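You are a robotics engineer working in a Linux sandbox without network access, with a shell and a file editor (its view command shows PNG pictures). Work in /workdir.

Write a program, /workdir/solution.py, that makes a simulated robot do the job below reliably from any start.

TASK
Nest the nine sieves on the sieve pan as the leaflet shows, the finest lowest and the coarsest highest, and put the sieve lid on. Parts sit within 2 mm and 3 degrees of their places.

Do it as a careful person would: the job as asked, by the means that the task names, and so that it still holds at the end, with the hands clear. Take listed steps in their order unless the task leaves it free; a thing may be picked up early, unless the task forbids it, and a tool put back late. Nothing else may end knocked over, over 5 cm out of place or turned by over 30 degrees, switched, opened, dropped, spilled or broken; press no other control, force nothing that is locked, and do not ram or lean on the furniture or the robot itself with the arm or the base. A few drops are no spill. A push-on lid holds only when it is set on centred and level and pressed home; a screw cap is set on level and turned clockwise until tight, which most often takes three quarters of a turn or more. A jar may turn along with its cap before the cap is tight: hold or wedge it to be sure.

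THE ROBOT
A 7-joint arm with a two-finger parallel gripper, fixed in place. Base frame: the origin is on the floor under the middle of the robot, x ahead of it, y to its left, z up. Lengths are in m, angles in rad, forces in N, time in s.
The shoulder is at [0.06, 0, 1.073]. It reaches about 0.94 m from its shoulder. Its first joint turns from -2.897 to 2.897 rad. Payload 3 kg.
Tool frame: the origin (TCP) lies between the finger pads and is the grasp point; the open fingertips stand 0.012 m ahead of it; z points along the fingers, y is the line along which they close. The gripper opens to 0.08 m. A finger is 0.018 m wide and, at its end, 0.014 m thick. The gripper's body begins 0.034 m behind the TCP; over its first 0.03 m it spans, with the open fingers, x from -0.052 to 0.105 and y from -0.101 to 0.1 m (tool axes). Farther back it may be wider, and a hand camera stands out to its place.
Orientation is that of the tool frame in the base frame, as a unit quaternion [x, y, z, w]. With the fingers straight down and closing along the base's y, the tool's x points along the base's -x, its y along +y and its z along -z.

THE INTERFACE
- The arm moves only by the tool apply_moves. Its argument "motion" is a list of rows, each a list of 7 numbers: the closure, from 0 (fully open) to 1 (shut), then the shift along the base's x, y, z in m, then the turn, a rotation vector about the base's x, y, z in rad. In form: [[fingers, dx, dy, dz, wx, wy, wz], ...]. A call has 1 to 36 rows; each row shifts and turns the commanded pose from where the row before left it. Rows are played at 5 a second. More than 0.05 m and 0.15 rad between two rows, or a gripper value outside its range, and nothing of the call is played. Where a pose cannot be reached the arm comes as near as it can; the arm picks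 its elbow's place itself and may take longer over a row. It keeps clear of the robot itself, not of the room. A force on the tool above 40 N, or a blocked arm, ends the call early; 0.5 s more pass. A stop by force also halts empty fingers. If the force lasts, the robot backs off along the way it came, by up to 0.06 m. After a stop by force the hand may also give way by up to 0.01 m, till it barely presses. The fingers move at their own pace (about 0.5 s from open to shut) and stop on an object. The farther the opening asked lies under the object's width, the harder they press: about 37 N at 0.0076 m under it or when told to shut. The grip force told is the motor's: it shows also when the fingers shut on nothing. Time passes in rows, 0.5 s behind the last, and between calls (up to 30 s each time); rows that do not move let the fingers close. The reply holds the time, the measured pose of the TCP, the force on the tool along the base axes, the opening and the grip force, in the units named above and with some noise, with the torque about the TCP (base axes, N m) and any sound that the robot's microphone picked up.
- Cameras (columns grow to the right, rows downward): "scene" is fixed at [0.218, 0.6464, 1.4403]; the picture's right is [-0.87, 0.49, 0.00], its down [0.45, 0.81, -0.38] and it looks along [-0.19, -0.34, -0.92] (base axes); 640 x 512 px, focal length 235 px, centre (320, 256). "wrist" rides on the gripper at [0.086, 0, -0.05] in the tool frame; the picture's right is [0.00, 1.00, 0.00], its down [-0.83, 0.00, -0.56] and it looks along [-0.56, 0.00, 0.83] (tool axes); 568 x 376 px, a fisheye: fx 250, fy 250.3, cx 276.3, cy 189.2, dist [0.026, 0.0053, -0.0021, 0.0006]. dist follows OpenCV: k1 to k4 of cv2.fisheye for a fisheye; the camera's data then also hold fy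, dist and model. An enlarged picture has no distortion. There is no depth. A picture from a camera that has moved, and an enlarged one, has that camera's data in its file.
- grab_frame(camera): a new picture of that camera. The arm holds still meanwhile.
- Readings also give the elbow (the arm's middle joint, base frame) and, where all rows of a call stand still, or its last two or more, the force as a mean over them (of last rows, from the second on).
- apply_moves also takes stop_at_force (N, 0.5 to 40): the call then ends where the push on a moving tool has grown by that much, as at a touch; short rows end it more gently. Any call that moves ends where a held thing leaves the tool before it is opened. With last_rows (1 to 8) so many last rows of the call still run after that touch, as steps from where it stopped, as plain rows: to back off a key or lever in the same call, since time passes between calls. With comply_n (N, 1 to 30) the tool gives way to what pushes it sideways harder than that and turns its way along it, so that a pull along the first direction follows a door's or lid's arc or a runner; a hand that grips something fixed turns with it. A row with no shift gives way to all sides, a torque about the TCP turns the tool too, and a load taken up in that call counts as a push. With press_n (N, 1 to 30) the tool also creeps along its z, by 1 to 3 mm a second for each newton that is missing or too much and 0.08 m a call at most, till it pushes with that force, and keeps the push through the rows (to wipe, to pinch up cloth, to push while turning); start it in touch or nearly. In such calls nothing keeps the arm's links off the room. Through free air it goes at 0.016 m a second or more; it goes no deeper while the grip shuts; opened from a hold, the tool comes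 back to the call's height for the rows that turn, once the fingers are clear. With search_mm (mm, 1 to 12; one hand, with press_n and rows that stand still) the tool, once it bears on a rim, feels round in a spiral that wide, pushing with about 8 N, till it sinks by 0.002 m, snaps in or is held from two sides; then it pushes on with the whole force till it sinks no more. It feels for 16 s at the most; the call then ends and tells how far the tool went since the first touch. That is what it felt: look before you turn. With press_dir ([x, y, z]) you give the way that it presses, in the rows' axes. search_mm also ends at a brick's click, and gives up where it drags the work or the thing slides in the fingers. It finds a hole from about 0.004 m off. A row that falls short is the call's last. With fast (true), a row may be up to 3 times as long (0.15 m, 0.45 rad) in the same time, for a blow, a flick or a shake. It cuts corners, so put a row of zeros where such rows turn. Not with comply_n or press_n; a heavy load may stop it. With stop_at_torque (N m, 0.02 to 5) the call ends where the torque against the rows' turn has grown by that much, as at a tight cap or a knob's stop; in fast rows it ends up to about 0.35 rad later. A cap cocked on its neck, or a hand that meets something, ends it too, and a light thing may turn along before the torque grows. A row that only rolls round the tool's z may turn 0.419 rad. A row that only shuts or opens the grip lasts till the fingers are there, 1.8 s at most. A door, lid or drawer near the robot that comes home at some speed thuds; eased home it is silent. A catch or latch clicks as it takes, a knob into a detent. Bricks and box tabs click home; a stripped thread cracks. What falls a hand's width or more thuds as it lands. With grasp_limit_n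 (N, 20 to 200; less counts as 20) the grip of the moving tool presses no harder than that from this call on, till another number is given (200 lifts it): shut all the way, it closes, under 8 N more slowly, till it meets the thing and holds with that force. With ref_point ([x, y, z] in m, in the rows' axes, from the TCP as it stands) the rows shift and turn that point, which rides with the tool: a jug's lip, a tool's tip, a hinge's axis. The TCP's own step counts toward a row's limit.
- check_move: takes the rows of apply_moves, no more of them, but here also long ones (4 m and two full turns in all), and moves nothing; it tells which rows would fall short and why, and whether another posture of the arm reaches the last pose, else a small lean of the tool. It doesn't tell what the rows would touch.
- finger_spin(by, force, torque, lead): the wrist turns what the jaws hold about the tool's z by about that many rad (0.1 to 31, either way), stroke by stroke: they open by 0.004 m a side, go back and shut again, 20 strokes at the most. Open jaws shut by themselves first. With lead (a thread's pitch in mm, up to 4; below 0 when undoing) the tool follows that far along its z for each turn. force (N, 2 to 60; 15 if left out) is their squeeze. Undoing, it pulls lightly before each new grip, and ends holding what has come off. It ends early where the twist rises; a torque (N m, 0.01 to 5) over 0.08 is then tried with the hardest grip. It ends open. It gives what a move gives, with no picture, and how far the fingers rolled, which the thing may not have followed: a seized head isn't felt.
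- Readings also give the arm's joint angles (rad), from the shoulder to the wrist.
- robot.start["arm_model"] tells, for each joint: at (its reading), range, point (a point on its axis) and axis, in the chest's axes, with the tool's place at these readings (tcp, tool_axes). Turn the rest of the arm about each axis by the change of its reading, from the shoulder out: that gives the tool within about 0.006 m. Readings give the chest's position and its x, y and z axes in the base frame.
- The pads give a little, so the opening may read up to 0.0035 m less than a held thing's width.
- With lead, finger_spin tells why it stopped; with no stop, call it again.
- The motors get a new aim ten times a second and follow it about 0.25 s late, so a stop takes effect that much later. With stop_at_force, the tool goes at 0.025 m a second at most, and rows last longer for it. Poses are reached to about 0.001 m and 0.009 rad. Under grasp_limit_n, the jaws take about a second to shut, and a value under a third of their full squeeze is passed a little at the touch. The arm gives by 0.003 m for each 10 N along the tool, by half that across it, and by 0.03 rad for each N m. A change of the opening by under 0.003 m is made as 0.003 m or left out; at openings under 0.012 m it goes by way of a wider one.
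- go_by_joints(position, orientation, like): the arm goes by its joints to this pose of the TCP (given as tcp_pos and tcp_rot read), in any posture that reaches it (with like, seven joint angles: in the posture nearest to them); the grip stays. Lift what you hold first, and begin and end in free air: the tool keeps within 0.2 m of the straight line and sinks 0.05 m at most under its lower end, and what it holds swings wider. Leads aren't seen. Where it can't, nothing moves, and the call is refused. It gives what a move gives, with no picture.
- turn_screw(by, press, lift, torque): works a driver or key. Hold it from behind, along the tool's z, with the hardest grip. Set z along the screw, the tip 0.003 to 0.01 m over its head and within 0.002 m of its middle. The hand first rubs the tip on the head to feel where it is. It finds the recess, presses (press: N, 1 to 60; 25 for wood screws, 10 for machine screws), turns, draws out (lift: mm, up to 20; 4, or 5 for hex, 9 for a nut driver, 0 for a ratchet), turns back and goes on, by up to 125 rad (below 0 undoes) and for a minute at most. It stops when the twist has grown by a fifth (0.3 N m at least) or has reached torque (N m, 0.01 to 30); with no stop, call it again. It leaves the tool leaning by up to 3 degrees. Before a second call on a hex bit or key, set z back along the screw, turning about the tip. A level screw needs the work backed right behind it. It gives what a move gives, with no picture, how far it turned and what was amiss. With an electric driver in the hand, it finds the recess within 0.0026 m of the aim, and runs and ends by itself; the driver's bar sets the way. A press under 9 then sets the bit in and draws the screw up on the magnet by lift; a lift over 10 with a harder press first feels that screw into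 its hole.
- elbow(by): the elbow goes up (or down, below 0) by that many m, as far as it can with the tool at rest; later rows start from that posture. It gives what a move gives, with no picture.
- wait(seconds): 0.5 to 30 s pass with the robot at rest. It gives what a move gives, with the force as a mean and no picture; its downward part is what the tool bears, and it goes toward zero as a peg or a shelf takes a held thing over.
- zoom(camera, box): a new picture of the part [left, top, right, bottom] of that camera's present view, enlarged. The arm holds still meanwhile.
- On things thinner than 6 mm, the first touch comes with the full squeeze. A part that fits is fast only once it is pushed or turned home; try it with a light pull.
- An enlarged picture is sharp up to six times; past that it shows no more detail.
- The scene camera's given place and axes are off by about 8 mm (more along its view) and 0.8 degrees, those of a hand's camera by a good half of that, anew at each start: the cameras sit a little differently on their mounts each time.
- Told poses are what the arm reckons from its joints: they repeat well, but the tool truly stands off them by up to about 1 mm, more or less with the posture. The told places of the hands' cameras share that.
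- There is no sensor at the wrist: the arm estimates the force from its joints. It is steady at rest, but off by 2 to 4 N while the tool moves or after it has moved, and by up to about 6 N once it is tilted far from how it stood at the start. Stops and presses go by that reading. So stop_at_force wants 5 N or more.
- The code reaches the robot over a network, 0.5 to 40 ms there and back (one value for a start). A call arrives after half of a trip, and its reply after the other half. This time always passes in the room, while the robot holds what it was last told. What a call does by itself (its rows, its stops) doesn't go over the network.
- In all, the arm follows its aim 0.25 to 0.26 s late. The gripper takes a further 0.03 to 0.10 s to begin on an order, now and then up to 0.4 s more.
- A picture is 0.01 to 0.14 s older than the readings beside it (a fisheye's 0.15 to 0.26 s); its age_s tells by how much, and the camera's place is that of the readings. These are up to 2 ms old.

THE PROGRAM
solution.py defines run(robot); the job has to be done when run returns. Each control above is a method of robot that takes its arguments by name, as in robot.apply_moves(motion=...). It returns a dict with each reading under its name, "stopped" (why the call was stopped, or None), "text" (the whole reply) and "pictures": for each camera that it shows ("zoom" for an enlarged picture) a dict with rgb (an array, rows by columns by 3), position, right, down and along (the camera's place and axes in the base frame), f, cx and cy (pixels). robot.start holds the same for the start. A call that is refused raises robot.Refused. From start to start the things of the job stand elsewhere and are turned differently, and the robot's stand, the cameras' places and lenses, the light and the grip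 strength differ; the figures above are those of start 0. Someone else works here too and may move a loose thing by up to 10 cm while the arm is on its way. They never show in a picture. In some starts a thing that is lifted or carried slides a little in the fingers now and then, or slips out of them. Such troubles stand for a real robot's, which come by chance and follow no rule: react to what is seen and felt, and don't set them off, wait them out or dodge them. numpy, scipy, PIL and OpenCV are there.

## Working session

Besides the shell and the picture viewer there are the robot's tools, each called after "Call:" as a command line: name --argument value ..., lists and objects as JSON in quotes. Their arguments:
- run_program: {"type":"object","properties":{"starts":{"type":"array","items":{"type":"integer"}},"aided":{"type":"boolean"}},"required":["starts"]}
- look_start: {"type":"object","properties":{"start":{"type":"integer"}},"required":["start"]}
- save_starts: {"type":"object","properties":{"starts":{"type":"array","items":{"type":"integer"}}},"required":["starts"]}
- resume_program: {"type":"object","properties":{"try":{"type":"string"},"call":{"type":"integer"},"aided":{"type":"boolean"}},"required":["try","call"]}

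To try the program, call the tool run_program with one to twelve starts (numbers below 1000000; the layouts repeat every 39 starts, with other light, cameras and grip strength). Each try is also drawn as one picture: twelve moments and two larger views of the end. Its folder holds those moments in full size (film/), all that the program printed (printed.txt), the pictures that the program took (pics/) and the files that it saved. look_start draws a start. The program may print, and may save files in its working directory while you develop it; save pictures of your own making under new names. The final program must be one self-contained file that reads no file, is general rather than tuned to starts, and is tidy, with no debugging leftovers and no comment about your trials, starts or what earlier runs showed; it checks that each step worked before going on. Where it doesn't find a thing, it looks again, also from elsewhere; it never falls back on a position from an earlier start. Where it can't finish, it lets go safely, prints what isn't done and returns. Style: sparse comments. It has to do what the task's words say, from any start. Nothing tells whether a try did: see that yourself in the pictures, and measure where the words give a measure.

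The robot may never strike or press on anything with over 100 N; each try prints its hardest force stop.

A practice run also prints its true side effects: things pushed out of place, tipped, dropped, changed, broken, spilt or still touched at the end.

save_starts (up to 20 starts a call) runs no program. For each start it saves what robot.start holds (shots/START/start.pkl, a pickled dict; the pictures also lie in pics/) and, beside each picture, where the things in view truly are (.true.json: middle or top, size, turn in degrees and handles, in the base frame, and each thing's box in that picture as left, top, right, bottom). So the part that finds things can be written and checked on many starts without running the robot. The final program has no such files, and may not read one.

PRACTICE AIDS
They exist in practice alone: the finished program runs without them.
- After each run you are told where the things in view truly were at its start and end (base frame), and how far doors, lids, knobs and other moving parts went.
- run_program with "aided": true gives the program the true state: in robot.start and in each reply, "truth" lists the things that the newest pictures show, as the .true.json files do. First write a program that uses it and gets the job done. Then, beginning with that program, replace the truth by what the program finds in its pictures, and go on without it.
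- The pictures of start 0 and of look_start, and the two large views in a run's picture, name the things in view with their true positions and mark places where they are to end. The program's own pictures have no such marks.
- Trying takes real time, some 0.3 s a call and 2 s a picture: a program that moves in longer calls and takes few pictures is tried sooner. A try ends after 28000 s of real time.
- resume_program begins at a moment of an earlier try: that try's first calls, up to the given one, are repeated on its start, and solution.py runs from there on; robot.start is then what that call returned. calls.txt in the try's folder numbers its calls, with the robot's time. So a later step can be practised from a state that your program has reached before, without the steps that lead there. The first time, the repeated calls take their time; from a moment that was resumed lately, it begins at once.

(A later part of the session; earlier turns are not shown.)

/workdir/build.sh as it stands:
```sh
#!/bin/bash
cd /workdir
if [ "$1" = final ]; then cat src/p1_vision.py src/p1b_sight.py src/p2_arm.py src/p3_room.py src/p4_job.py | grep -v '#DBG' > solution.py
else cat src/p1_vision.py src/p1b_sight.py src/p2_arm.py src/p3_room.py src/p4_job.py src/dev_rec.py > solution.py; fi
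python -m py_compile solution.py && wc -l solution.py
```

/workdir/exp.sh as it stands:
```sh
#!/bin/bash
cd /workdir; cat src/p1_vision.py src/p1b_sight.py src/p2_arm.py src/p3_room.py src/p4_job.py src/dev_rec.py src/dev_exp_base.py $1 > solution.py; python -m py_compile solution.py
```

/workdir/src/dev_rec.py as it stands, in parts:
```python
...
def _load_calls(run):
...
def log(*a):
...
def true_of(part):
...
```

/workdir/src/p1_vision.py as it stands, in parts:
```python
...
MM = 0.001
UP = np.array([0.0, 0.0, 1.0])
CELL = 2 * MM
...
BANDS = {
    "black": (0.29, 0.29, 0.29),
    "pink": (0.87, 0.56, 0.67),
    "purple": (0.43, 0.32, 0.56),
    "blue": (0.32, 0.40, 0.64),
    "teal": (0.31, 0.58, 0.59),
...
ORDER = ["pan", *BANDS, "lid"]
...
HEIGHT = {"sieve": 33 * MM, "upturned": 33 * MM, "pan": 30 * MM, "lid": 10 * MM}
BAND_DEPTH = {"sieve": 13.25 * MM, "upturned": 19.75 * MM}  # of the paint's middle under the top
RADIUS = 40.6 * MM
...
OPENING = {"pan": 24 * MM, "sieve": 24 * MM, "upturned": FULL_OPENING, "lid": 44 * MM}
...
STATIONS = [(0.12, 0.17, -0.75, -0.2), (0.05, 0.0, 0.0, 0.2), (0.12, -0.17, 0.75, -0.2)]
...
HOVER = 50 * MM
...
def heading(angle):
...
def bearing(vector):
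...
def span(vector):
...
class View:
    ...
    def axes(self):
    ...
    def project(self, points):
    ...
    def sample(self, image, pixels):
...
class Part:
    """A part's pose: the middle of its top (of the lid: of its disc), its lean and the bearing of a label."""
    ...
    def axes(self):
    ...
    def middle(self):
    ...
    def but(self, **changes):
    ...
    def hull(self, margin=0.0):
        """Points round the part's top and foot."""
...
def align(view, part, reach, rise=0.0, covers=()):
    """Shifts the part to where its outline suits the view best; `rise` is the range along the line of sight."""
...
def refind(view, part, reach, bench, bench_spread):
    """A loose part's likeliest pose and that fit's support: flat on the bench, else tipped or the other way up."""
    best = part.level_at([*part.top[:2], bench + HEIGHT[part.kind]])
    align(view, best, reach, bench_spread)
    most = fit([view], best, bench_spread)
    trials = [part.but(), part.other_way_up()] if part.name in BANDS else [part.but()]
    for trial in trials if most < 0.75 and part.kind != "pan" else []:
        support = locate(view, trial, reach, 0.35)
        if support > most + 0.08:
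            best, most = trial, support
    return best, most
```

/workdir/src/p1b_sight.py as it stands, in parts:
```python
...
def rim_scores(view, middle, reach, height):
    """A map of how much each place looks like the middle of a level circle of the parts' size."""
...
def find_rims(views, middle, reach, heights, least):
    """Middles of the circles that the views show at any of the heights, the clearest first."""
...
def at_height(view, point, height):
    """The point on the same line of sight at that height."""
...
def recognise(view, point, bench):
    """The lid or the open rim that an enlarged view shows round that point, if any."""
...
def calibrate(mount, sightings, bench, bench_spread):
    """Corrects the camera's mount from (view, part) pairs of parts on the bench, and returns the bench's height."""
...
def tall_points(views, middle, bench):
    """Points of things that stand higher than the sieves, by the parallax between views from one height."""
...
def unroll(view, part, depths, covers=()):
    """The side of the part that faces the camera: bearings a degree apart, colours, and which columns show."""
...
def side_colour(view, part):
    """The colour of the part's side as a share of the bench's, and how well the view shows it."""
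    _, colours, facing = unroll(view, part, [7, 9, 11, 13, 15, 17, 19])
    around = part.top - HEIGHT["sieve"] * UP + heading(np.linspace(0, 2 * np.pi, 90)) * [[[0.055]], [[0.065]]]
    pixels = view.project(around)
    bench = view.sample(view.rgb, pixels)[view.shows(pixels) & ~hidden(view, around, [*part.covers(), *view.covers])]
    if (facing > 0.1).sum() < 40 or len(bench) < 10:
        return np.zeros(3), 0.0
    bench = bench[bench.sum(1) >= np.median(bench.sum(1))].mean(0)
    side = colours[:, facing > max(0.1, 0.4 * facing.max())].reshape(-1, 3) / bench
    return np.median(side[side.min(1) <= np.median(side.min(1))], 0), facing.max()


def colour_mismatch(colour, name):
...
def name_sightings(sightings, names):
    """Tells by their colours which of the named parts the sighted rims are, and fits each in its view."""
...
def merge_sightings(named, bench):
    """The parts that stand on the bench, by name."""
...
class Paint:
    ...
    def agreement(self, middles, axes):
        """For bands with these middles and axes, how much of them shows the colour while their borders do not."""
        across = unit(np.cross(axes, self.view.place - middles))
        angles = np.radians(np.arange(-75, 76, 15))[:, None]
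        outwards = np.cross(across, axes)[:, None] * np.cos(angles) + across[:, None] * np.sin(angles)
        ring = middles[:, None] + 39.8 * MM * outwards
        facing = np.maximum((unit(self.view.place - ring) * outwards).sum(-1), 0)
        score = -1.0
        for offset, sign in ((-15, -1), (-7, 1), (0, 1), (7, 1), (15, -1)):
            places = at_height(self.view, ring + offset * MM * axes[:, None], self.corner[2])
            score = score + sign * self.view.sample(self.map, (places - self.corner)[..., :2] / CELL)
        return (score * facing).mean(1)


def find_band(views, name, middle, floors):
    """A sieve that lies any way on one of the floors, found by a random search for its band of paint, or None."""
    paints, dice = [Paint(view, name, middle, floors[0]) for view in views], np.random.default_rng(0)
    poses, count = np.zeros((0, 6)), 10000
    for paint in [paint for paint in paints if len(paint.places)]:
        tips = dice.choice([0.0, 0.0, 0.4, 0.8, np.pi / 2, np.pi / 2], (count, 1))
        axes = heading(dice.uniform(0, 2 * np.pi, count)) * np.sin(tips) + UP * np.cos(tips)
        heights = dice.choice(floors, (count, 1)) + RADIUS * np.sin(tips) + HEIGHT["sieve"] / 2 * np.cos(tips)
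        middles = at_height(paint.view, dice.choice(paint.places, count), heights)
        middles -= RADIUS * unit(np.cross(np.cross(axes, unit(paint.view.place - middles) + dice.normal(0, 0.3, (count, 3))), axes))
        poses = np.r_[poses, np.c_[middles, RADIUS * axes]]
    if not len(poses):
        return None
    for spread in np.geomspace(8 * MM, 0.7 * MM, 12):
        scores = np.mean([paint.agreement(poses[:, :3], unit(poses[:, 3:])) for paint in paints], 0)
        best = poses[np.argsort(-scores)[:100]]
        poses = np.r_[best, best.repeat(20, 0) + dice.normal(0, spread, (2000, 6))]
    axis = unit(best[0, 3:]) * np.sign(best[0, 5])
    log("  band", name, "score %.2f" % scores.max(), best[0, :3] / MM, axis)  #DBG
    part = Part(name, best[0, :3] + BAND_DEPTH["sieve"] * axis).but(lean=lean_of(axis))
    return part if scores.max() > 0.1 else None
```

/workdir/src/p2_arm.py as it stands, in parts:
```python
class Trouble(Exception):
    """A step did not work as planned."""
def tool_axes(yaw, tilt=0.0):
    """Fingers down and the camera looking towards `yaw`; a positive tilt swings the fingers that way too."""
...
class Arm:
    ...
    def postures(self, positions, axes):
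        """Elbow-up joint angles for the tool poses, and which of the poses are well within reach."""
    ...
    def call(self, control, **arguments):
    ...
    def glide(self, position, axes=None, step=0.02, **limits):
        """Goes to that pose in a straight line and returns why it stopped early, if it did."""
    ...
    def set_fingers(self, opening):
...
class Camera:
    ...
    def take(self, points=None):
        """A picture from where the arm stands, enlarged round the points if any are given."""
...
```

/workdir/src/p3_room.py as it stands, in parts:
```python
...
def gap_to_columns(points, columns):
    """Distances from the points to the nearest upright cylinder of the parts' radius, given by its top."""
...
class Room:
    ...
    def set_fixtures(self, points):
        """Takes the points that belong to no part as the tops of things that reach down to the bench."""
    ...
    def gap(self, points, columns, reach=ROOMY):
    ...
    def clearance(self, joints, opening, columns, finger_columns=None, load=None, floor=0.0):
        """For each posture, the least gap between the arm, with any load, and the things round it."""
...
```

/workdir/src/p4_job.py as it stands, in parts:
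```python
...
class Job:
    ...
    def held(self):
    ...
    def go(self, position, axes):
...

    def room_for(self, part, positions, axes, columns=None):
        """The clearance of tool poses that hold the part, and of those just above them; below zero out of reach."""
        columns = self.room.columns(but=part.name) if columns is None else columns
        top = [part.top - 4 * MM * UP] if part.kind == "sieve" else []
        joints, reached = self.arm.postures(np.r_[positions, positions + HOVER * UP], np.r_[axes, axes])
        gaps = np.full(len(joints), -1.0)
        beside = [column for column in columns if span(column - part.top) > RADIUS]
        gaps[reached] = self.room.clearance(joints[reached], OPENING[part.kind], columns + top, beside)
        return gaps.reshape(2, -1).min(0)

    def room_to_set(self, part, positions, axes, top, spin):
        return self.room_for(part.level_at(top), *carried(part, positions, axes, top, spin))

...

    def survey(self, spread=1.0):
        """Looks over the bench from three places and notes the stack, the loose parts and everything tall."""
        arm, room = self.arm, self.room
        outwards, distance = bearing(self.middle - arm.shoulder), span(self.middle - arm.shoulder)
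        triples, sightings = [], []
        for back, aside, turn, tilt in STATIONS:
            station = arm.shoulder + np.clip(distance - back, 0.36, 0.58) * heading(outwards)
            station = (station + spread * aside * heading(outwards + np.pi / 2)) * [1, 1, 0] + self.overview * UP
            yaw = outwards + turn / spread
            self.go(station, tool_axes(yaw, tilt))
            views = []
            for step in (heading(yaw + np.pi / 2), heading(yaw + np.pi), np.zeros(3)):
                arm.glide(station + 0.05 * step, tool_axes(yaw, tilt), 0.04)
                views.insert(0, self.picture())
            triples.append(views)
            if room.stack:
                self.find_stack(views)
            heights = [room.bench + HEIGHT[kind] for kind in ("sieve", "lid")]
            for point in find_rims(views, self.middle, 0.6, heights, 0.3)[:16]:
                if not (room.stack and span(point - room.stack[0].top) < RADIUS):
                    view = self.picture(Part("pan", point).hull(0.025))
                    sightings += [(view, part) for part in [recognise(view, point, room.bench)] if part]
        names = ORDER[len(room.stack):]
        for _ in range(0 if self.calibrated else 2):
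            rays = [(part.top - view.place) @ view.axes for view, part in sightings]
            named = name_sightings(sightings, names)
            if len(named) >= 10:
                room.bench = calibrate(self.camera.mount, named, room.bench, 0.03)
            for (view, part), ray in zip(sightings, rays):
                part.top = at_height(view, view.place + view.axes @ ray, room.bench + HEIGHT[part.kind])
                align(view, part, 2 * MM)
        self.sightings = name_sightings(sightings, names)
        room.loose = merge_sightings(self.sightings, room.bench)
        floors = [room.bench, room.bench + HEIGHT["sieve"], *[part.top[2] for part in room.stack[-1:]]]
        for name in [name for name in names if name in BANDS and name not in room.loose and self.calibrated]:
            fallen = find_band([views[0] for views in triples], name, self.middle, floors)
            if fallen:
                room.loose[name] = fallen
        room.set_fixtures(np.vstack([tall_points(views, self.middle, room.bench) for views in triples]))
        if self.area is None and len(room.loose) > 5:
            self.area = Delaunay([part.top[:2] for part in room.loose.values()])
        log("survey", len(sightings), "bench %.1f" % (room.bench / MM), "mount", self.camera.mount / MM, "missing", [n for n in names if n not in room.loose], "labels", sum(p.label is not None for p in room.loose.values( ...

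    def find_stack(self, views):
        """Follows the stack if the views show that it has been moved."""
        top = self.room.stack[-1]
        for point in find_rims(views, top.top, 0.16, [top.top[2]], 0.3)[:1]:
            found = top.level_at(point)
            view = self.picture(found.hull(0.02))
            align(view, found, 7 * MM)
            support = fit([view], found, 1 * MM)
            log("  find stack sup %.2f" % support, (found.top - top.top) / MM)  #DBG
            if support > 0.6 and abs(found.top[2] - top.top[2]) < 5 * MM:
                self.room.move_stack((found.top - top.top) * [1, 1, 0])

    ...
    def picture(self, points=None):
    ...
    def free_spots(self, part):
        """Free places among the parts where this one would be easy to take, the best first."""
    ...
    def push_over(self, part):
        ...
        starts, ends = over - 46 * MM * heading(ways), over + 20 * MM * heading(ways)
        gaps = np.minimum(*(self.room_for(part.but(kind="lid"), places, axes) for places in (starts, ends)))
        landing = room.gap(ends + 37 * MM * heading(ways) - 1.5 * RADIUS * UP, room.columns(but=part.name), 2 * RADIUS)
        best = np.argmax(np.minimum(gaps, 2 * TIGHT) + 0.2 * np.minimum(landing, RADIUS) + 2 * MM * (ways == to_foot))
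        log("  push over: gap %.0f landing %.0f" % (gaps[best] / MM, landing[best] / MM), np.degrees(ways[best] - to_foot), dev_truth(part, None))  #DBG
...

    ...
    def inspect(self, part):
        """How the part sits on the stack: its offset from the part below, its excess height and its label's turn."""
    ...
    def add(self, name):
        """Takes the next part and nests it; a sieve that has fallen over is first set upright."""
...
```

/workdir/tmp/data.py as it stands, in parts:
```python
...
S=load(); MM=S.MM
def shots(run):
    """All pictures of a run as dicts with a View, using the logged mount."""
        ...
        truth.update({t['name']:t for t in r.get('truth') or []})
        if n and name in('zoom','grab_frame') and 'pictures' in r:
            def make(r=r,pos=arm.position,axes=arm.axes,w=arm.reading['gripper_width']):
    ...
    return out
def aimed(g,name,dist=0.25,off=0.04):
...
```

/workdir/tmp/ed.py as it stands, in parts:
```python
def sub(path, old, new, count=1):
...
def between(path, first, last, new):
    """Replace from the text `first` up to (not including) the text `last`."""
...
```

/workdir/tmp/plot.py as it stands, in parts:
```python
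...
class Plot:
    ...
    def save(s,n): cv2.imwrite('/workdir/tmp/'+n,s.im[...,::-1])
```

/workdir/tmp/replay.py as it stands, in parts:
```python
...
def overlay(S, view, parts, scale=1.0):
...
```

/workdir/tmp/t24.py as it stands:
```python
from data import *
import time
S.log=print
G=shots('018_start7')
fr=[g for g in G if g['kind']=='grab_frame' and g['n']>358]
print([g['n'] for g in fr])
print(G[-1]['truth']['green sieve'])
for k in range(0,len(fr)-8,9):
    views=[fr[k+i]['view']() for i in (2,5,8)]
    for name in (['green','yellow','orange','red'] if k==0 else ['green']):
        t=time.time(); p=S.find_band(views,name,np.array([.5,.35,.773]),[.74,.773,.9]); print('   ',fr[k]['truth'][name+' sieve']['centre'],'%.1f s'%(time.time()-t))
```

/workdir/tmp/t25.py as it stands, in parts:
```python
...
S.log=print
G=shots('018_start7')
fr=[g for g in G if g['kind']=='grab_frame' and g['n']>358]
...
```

View /workdir/tmp/a.png

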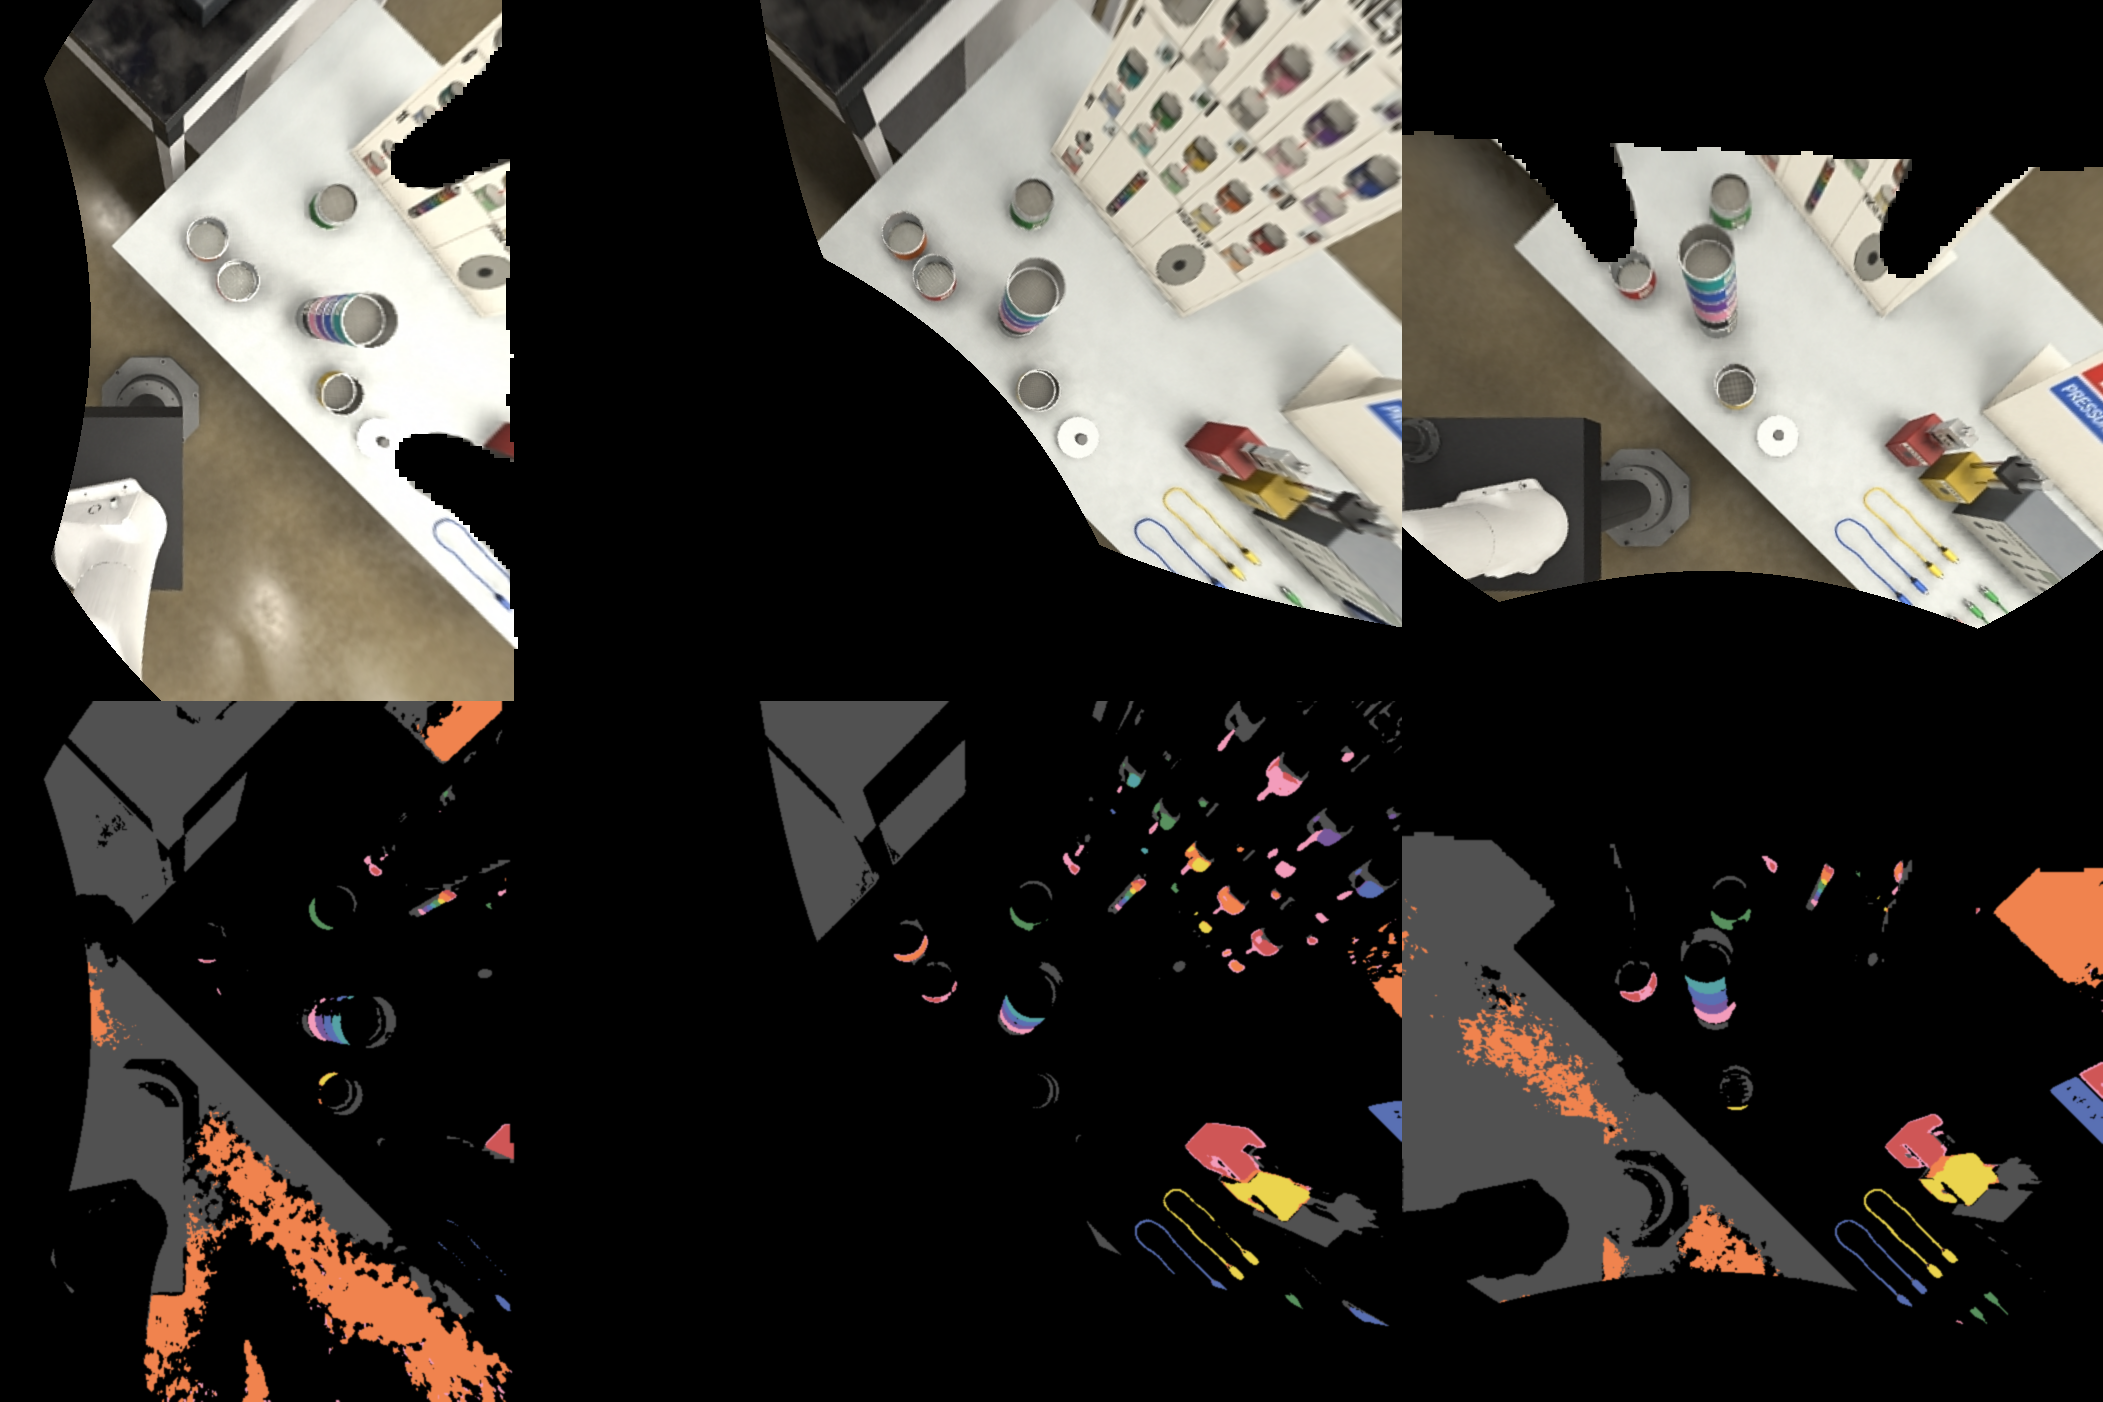

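```bash
cd /workdir/tmp && python - <<'E'
from ed import *
between(p1b,'        score = -1.0\n','def find_band','''        places = [at_height(self.view, ring + offset * MM * axes[:, None], self.corner[2]) for offset in (-16, -7, 0, 7, 16)]
        rows = np.array([self.view.sample(self.map, (row - self.corner)[..., :2] / CELL) for row in places])
        return ((rows[1:-1].mean(0) * (1 - rows[::4].max(0)) - 0.2) * facing).mean(1)


''')
sub(p1b,'''def find_band(views, name, middle, floors):''','''def find_band(views, name, middle, floors):''')
sub(p1b,'[0.0, 0.0, 0.4, 0.8, np.pi / 2, np.pi / 2]','[0.0, 0.4, 0.8, np.pi / 2]')
open(p1b,'a').write('''

def find_odd_rim(rims, name, bench):
    """The sieve among unrecognised (view, point) pairs, where it may lie askew or upturned, or None."""
    best, most = None, 0.6
    for view, point in rims:
        part, support = refind(view, Part(name, at_height(view, point, bench + HEIGHT["sieve"])), 10 * MM, bench, 1 * MM)
        colour, shown = side_colour(view, part)
        log("  odd rim", name, point / MM, part.kind, "sup %.2f" % support, part.top / MM, np.degrees(part.lean), "colour %.2f shown %.2f" % (colour_mismatch(colour, name), shown))  #DBG
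        if support > most and shown and colour_mismatch(colour, name) < 0.3:
            best, most = part, support
    return best
''')
sub(p1b,'''    _, colours, facing = unroll(view, part, [7, 9, 11, 13, 15, 17, 19])''','''    _, colours, facing = unroll(view, part, BAND_DEPTH.get(part.kind, BAND_DEPTH["sieve"]) / MM + np.arange(-6, 7, 2))''')
between(p4,'    def survey(self','    def find_stack','''    def survey(self, spread=1.0):
        """Looks over the bench from three places and notes the stack, the loose parts and everything tall."""
        room, names = self.room, ORDER[len(self.room.stack):]
        triples, rims = [], []
        for station in STATIONS:
            triples.append(self.views_from(station, spread))
            if room.stack:
                self.find_stack(triples[-1])
            heights = [room.bench + HEIGHT[kind] for kind in ("sieve", "lid")]
            for point in find_rims(triples[-1], self.middle, 0.6, heights, 0.3)[:16]:
                if not (room.stack and span(point - room.stack[0].top) < RADIUS):
                    rims.append((self.picture(Part("pan", point).hull(0.025)), point))
        sightings = [(view, part) for view, point in rims if (part := recognise(view, point, room.bench))]
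        if not self.calibrated:
            self.calibrate_roughly(sightings)
        self.sightings = name_sightings(sightings, names)
        room.loose = merge_sightings(self.sightings, room.bench)
        log("survey", len(sightings), "bench %.1f" % (room.bench / MM), "mount", self.camera.mount / MM, "missing", [n for n in names if n not in room.loose], "labels", sum(p.label is not None for p in room.loose.values()))  #DBG
        for name in names:
            if name in BANDS and name not in room.loose and self.calibrated:
                self.find_fallen(name, rims, [views[0] for views in triples])
        room.set_fixtures(np.vstack([tall_points(views, self.middle, room.bench) for views in triples]))
        if self.area is None and len(room.loose) > 5:
            self.area = Delaunay([part.top[:2] for part in room.loose.values()])

    def views_from(self, station, spread):
        """Three pictures from one height, at the station and a little to two sides of it."""
        arm, (back, aside, turn, tilt) = self.arm, station
        outwards, distance = bearing(self.middle - arm.shoulder), span(self.middle - arm.shoulder)
        place = arm.shoulder + np.clip(distance - back, 0.36, 0.58) * heading(outwards)
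        place = (place + spread * aside * heading(outwards + np.pi / 2)) * [1, 1, 0] + self.overview * UP
        yaw, views = outwards + turn / spread, []
        self.go(place, tool_axes(yaw, tilt))
        for step in (heading(yaw + np.pi / 2), heading(yaw + np.pi), np.zeros(3)):
            arm.glide(place + 0.05 * step, tool_axes(yaw, tilt), 0.04)
            views.insert(0, self.picture())
        return views

    def calibrate_roughly(self, sightings):
        """Corrects the camera's mount and the bench's height till the sightings agree with each other."""
        room = self.room
        for _ in range(2):
            rays = [(part.top - view.place) @ view.axes for view, part in sightings]
            named = name_sightings(sightings, ORDER)
            if len(named) >= 10:
                room.bench = calibrate(self.camera.mount, named, room.bench, 0.03)
            for (view, part), ray in zip(sightings, rays):
                part.top = at_height(view, view.place + view.axes @ ray, room.bench + HEIGHT[part.kind])
                align(view, part, 2 * MM)

    def find_fallen(self, name, rims, views):
        """Looks for a sieve that does not stand flat on the bench."""
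        room = self.room
        others = room.columns()
        part = find_odd_rim([rim for rim in rims if gap_to_columns(rim[1], others) > 0], name, room.bench)
        floors = [room.bench, room.bench + HEIGHT["sieve"], *[top.top[2] for top in room.stack[-1:]]]
        part = part or find_band(views, name, self.middle, floors)
        if part:
            room.loose[name] = part
            log("  fallen", name, part.kind, part.middle / MM, part.axes[:, 2], true_of(part))  #DBG

''')
between(p4,'    def room_for(self','    def room_to_set','''    def room_at(self, positions, axes, opening, columns, finger_columns=None):
        """The clearance of tool poses, and of those just above them; below zero where they are out of reach."""
        joints, reached = self.arm.postures(np.r_[positions, positions + HOVER * UP], np.r_[axes, axes])
        gaps = np.full(len(joints), -1.0)
        gaps[reached] = self.room.clearance(joints[reached], opening, columns, finger_columns)
        return gaps.reshape(2, -1).min(0)

    def room_for(self, part, positions, axes, columns=None):
        """The clearance of tool poses that hold the part."""
        columns = self.room.columns(but=part.name) if columns is None else columns
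        rim = [part.top - 4 * MM * UP] if part.kind == "sieve" else []
        beside = [column for column in columns if span(column - part.top) > RADIUS]
        return self.room_at(positions, axes, OPENING[part.kind], columns + rim, beside)

''')
sub(p4,'''        gaps = np.minimum(*(self.room_for(part.but(kind="lid"), places, axes) for places in (starts, ends)))
        landing = room.gap(ends + 37 * MM * heading(ways) - 1.5 * RADIUS * UP, room.columns(but=part.name), 2 * RADIUS)
''','''        others = room.columns(but=part.name)
        gaps = np.minimum(self.room_at(starts, axes, 0.0, others), self.room_at(ends, axes, 0.0, others))
        landing = room.gap(ends + 37 * MM * heading(ways) - 1.5 * RADIUS * UP, others, 2 * RADIUS)
''')
E
cd .. && ./build.sh && cd tmp && cat >> t24.py <<'E'
zs=[g for g in G if g['kind']=='zoom' and 358<g['n']<590 and aimed(g,'green sieve',0.8,0.03)]
for g in zs:
    v=g['view'](); t=time.time(); c=np.array([.457,.629,.766]); S.find_odd_rim([(v,c)],'green',.74); print('   %.1f s'%(time.time()-t))
for run in ('020_start7','021_start7'):
  S._load_calls(run)
E
python t24.py
```

```text
1692 solution.py
[362, 365, 368, 387, 390, 393, 413, 416, 419, 440, 443, 446, 464, 467, 470, 490, 493, 496, 517, 520, 523, 542, 545, 548, 568, 571, 574, 595, 598, 601, 619, 622, 625, 645, 648, 651, 671, 674, 677, 694, 697, 700, 720, 723, 726]
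{'name': 'green sieve', 'centre': [0.457, 0.629, 0.757], 'size': [0.081, 0.08, 0.033], 'yaw': -156.0, 'tilt': 180, 'foot_top_z': [0.74, 0.773]}
  band green score 0.19 [457.03 629.6  749.48] [0.02 0.12 0.99]
    [0.457, 0.629, 0.757] 1.0 s
  band yellow score 0.02 [469.38 270.93 757.89] [-0.08  0.01  1.  ]
    [0.466, 0.27, 0.756] 0.8 s
  band orange score 0.11 [ 262.1  -101.83  939.32] [0.92 0.09 0.39]
    [0.213, 0.565, 0.756] 0.9 s
  band red score 0.11 [806.12 155.73 756.34] [0.4  0.36 0.84]
    [0.27, 0.485, 0.756] 0.9 s
  band green score 0.16 [455.48 629.88 753.23] [0.04 0.05 1.  ]
    [0.457, 0.629, 0.757] 1.0 s
  band green score 0.18 [457.2  631.66 747.34] [0.03 0.1  0.99]
    [0.457, 0.629, 0.757] 0.9 s
  band green score 0.19 [456.74 630.72 748.86] [0.03 0.1  0.99]
    [0.457, 0.629, 0.757] 0.9 s
  band green score 0.16 [455.99 630.1  752.41] [0.03 0.05 1.  ]
    [0.457, 0.629, 0.757] 1.0 s
```

```bash
cd /workdir/tmp && cat > t26.py <<'E'
from data import *
import inspect
G=shots('018_start7')
fr=[g for g in G if g['kind']=='grab_frame' and g['n']>358]
src=inspect.getsource(S.rim_scores)
c=np.array([.457,.629,.77])
for R in (39.5,37.5,36.0,35.0):
    exec(src.replace('39.5',str(R)),S.__dict__)
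    for h in (.773,.766):
        out=[]
        for k in range(0,27,3):
            views=[fr[k+i]['view']() for i in range(3)]
            out.append(np.mean([S.rim_scores(v,c,0.1,h)[0] for v in views],0)[40:61,40:61].max())
        print(R,h,np.array(out))
print([ (g['n'], np.linalg.norm(np.cross(c-g['place'],g['along'])).round(3)) for g in G if g['kind']=='zoom' and 358<g['n']<434])
E
python t26.py
```

```text
39.5 0.773 [0.81 0.85 0.73 0.79 0.85 0.53 0.83 0.84 0.84]
39.5 0.766 [0.82 0.85 0.74 0.8  0.85 0.55 0.84 0.85 0.85]
37.5 0.773 [0.81 0.82 0.72 0.78 0.84 0.55 0.84 0.83 0.81]
37.5 0.766 [0.8  0.81 0.71 0.78 0.83 0.57 0.84 0.82 0.81]
36.0 0.773 [0.79 0.78 0.69 0.76 0.81 0.55 0.85 0.8  0.79]
36.0 0.766 [0.78 0.78 0.69 0.76 0.8  0.57 0.85 0.8  0.78]
35.0 0.773 [0.78 0.78 0.68 0.74 0.8  0.54 0.85 0.8  0.76]
35.0 0.766 [0.77 0.78 0.66 0.73 0.79 0.55 0.85 0.79 0.73]
[(369, np.float64(0.214)), (370, np.float64(0.214)), (371, np.float64(0.214)), (372, np.float64(0.214)), (373, np.float64(0.214)), (374, np.float64(0.214)), (375, np.float64(0.214)), (376, np.float64(0.214)), (377, np.float64(0.214)), (378, np.float64(0.214)), (379, np.float64(0.214)), (380, np.float64(0.214)), (381, np.float64(0.214)), (382, np.float64(0.214)), (383, np.float64(0.214)), (394, np.float64(0.212)), (395, np.float64(0.212)), (396, np.float64(0.212)), (397, np.float64(0.212)), (398, np.float64(0.212)), (399, np.float64(0.212)), (400, np.float64(0.212)), (401, np.float64(0.212)), (402, np.float64(0.212)), (403, np.float64(0.212)), (404, np.float64(0.212)), (405, np.float64(0.212)), (406, np.float64(0.212)), (407, np.float64(0.212)), (408, np.float64(0.212)), (409, np.float64(0.212)), (420, np.float64(0.294)), (421, np.float64(0.294)), (422, np.float64(0.294)), (423, np.float64(0.294)), (424, np.float64(0.294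)), (425, np.float64(0.294)), (426, np.float64(0.294)), (427, np.float64(0.294)), (428, np.float64(0.294)), (429, np.float64(0.294)), (430, np.float64(0.294)), (431, np.float64(0.294)), (432, np.float64(0.294)), (433, np.float64(0.294))]
```

```bash
cd /workdir/tmp && cat > t26.py <<'E'
from data import *
import time
S.log=print
G=shots('018_start7')
c=np.array([.457,.629,.766]); ims=[]
for g in G:
    if g['kind']=='zoom' and 358<g['n']<590:
        v=g['view']()
        if np.abs(v.project(c)/v.size-.5).max()<.15:
            t=time.time(); p=S.find_odd_rim([(v,c)],'green',.74); print('   %.1f s'%(time.time()-t), S.recognise(v,c,.74))
            if p: ims.append(overlay(S,v,[(p,())],0.8))
save('a.png',ims[:6],3)
E
python t26.py
```

```text
  odd rim green [457. 629. 766.] upturned sup 0.94 [455.31 630.01 776.5 ] [ 0.48 -0.73] colour 0.07 shown 0.50
   0.2 s None
  odd rim green [457. 629. 766.] upturned sup 0.95 [456.63 629.76 774.5 ] [ 0.58 -0.13] colour 0.05 shown 0.55
   0.2 s None
  odd rim green [457. 629. 766.] upturned sup 0.93 [456.76 631.04 772.27] [0.41 0.06] colour 0.04 shown 0.68
   0.2 s None
  odd rim green [457. 629. 766.] upturned sup 0.85 [455.59 630.16 775.66] [ 0.42 -0.72] colour 0.08 shown 0.53
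   1.3 s None
  odd rim green [457. 629. 766.] sieve sup 0.79 [455.93 628.77 769.89] [0. 0.] colour 0.06 shown 0.56
   0.1 s None
  odd rim green [457. 629. 766.] upturned sup 0.81 [456.03 636.51 767.41] [-0.12 -0.04] colour 0.02 shown 0.72
   0.2 s None
  odd rim green [457. 629. 766.] upturned sup 0.93 [455.38 629.55 777.19] [ 0.55 -0.82] colour 0.06 shown 0.47
   0.2 s None
  odd rim green [457. 629. 766.] upturned sup 0.97 [456.37 629.78 774.46] [ 0.65 -0.1 ] colour 0.05 shown 0.55
   0.2 s None
  odd rim green [457. 629. 766.] upturned sup 0.93 [456.69 630.13 773.08] [0.51 0.11] colour 0.04 shown 0.64
   0.2 s None
```

```bash
cd /workdir && sed -i 's/for trial in trials if most < 0.75 and/for trial in trials if most < 0.85 and/' src/p1_vision.py && cat > tmp/e2.py <<'E'


_nest, _dropped = Job.nest, set()


def _dropping_nest(self):
    """Practice only: lets some sieves fall on purpose, to exercise the recovery."""
    name, arm = self.held.name, self.arm
    if name not in ("teal", "yellow", "red") or name in _dropped:
        return _nest(self)
    _dropped.add(name)
    dice = np.random.default_rng(int(abs(self.middle[0]) * 1e5) + ORDER.index(name))
    spots = [s for s, _ in self.free_spots(self.held)][:5]
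    for _ in range(200):
        spot = spots[dice.integers(len(spots))] + dice.uniform(0.05, 0.14) * UP
        axes = tool_axes(dice.uniform(-np.pi, np.pi), -dice.uniform(0.7, 1.3))
        position = spot - axes @ arm.axes.T @ (self.held.middle - arm.position)
        if self.room_at(position[None], axes[None], 0.03, self.room.columns())[0] > 0.02:
            break
    self.go(position, axes)
    arm.set_fingers(0.03)
    arm.call("wait", seconds=2)
    self.camera.take()
    log("DROPPED", name, spot, true_of(self.held), "call", arm.robot.count)
    raise Trouble("dropped on purpose")


Job.nest = _dropping_nest
E
./exp.sh tmp/e2.py
```

```text
(no output)
```

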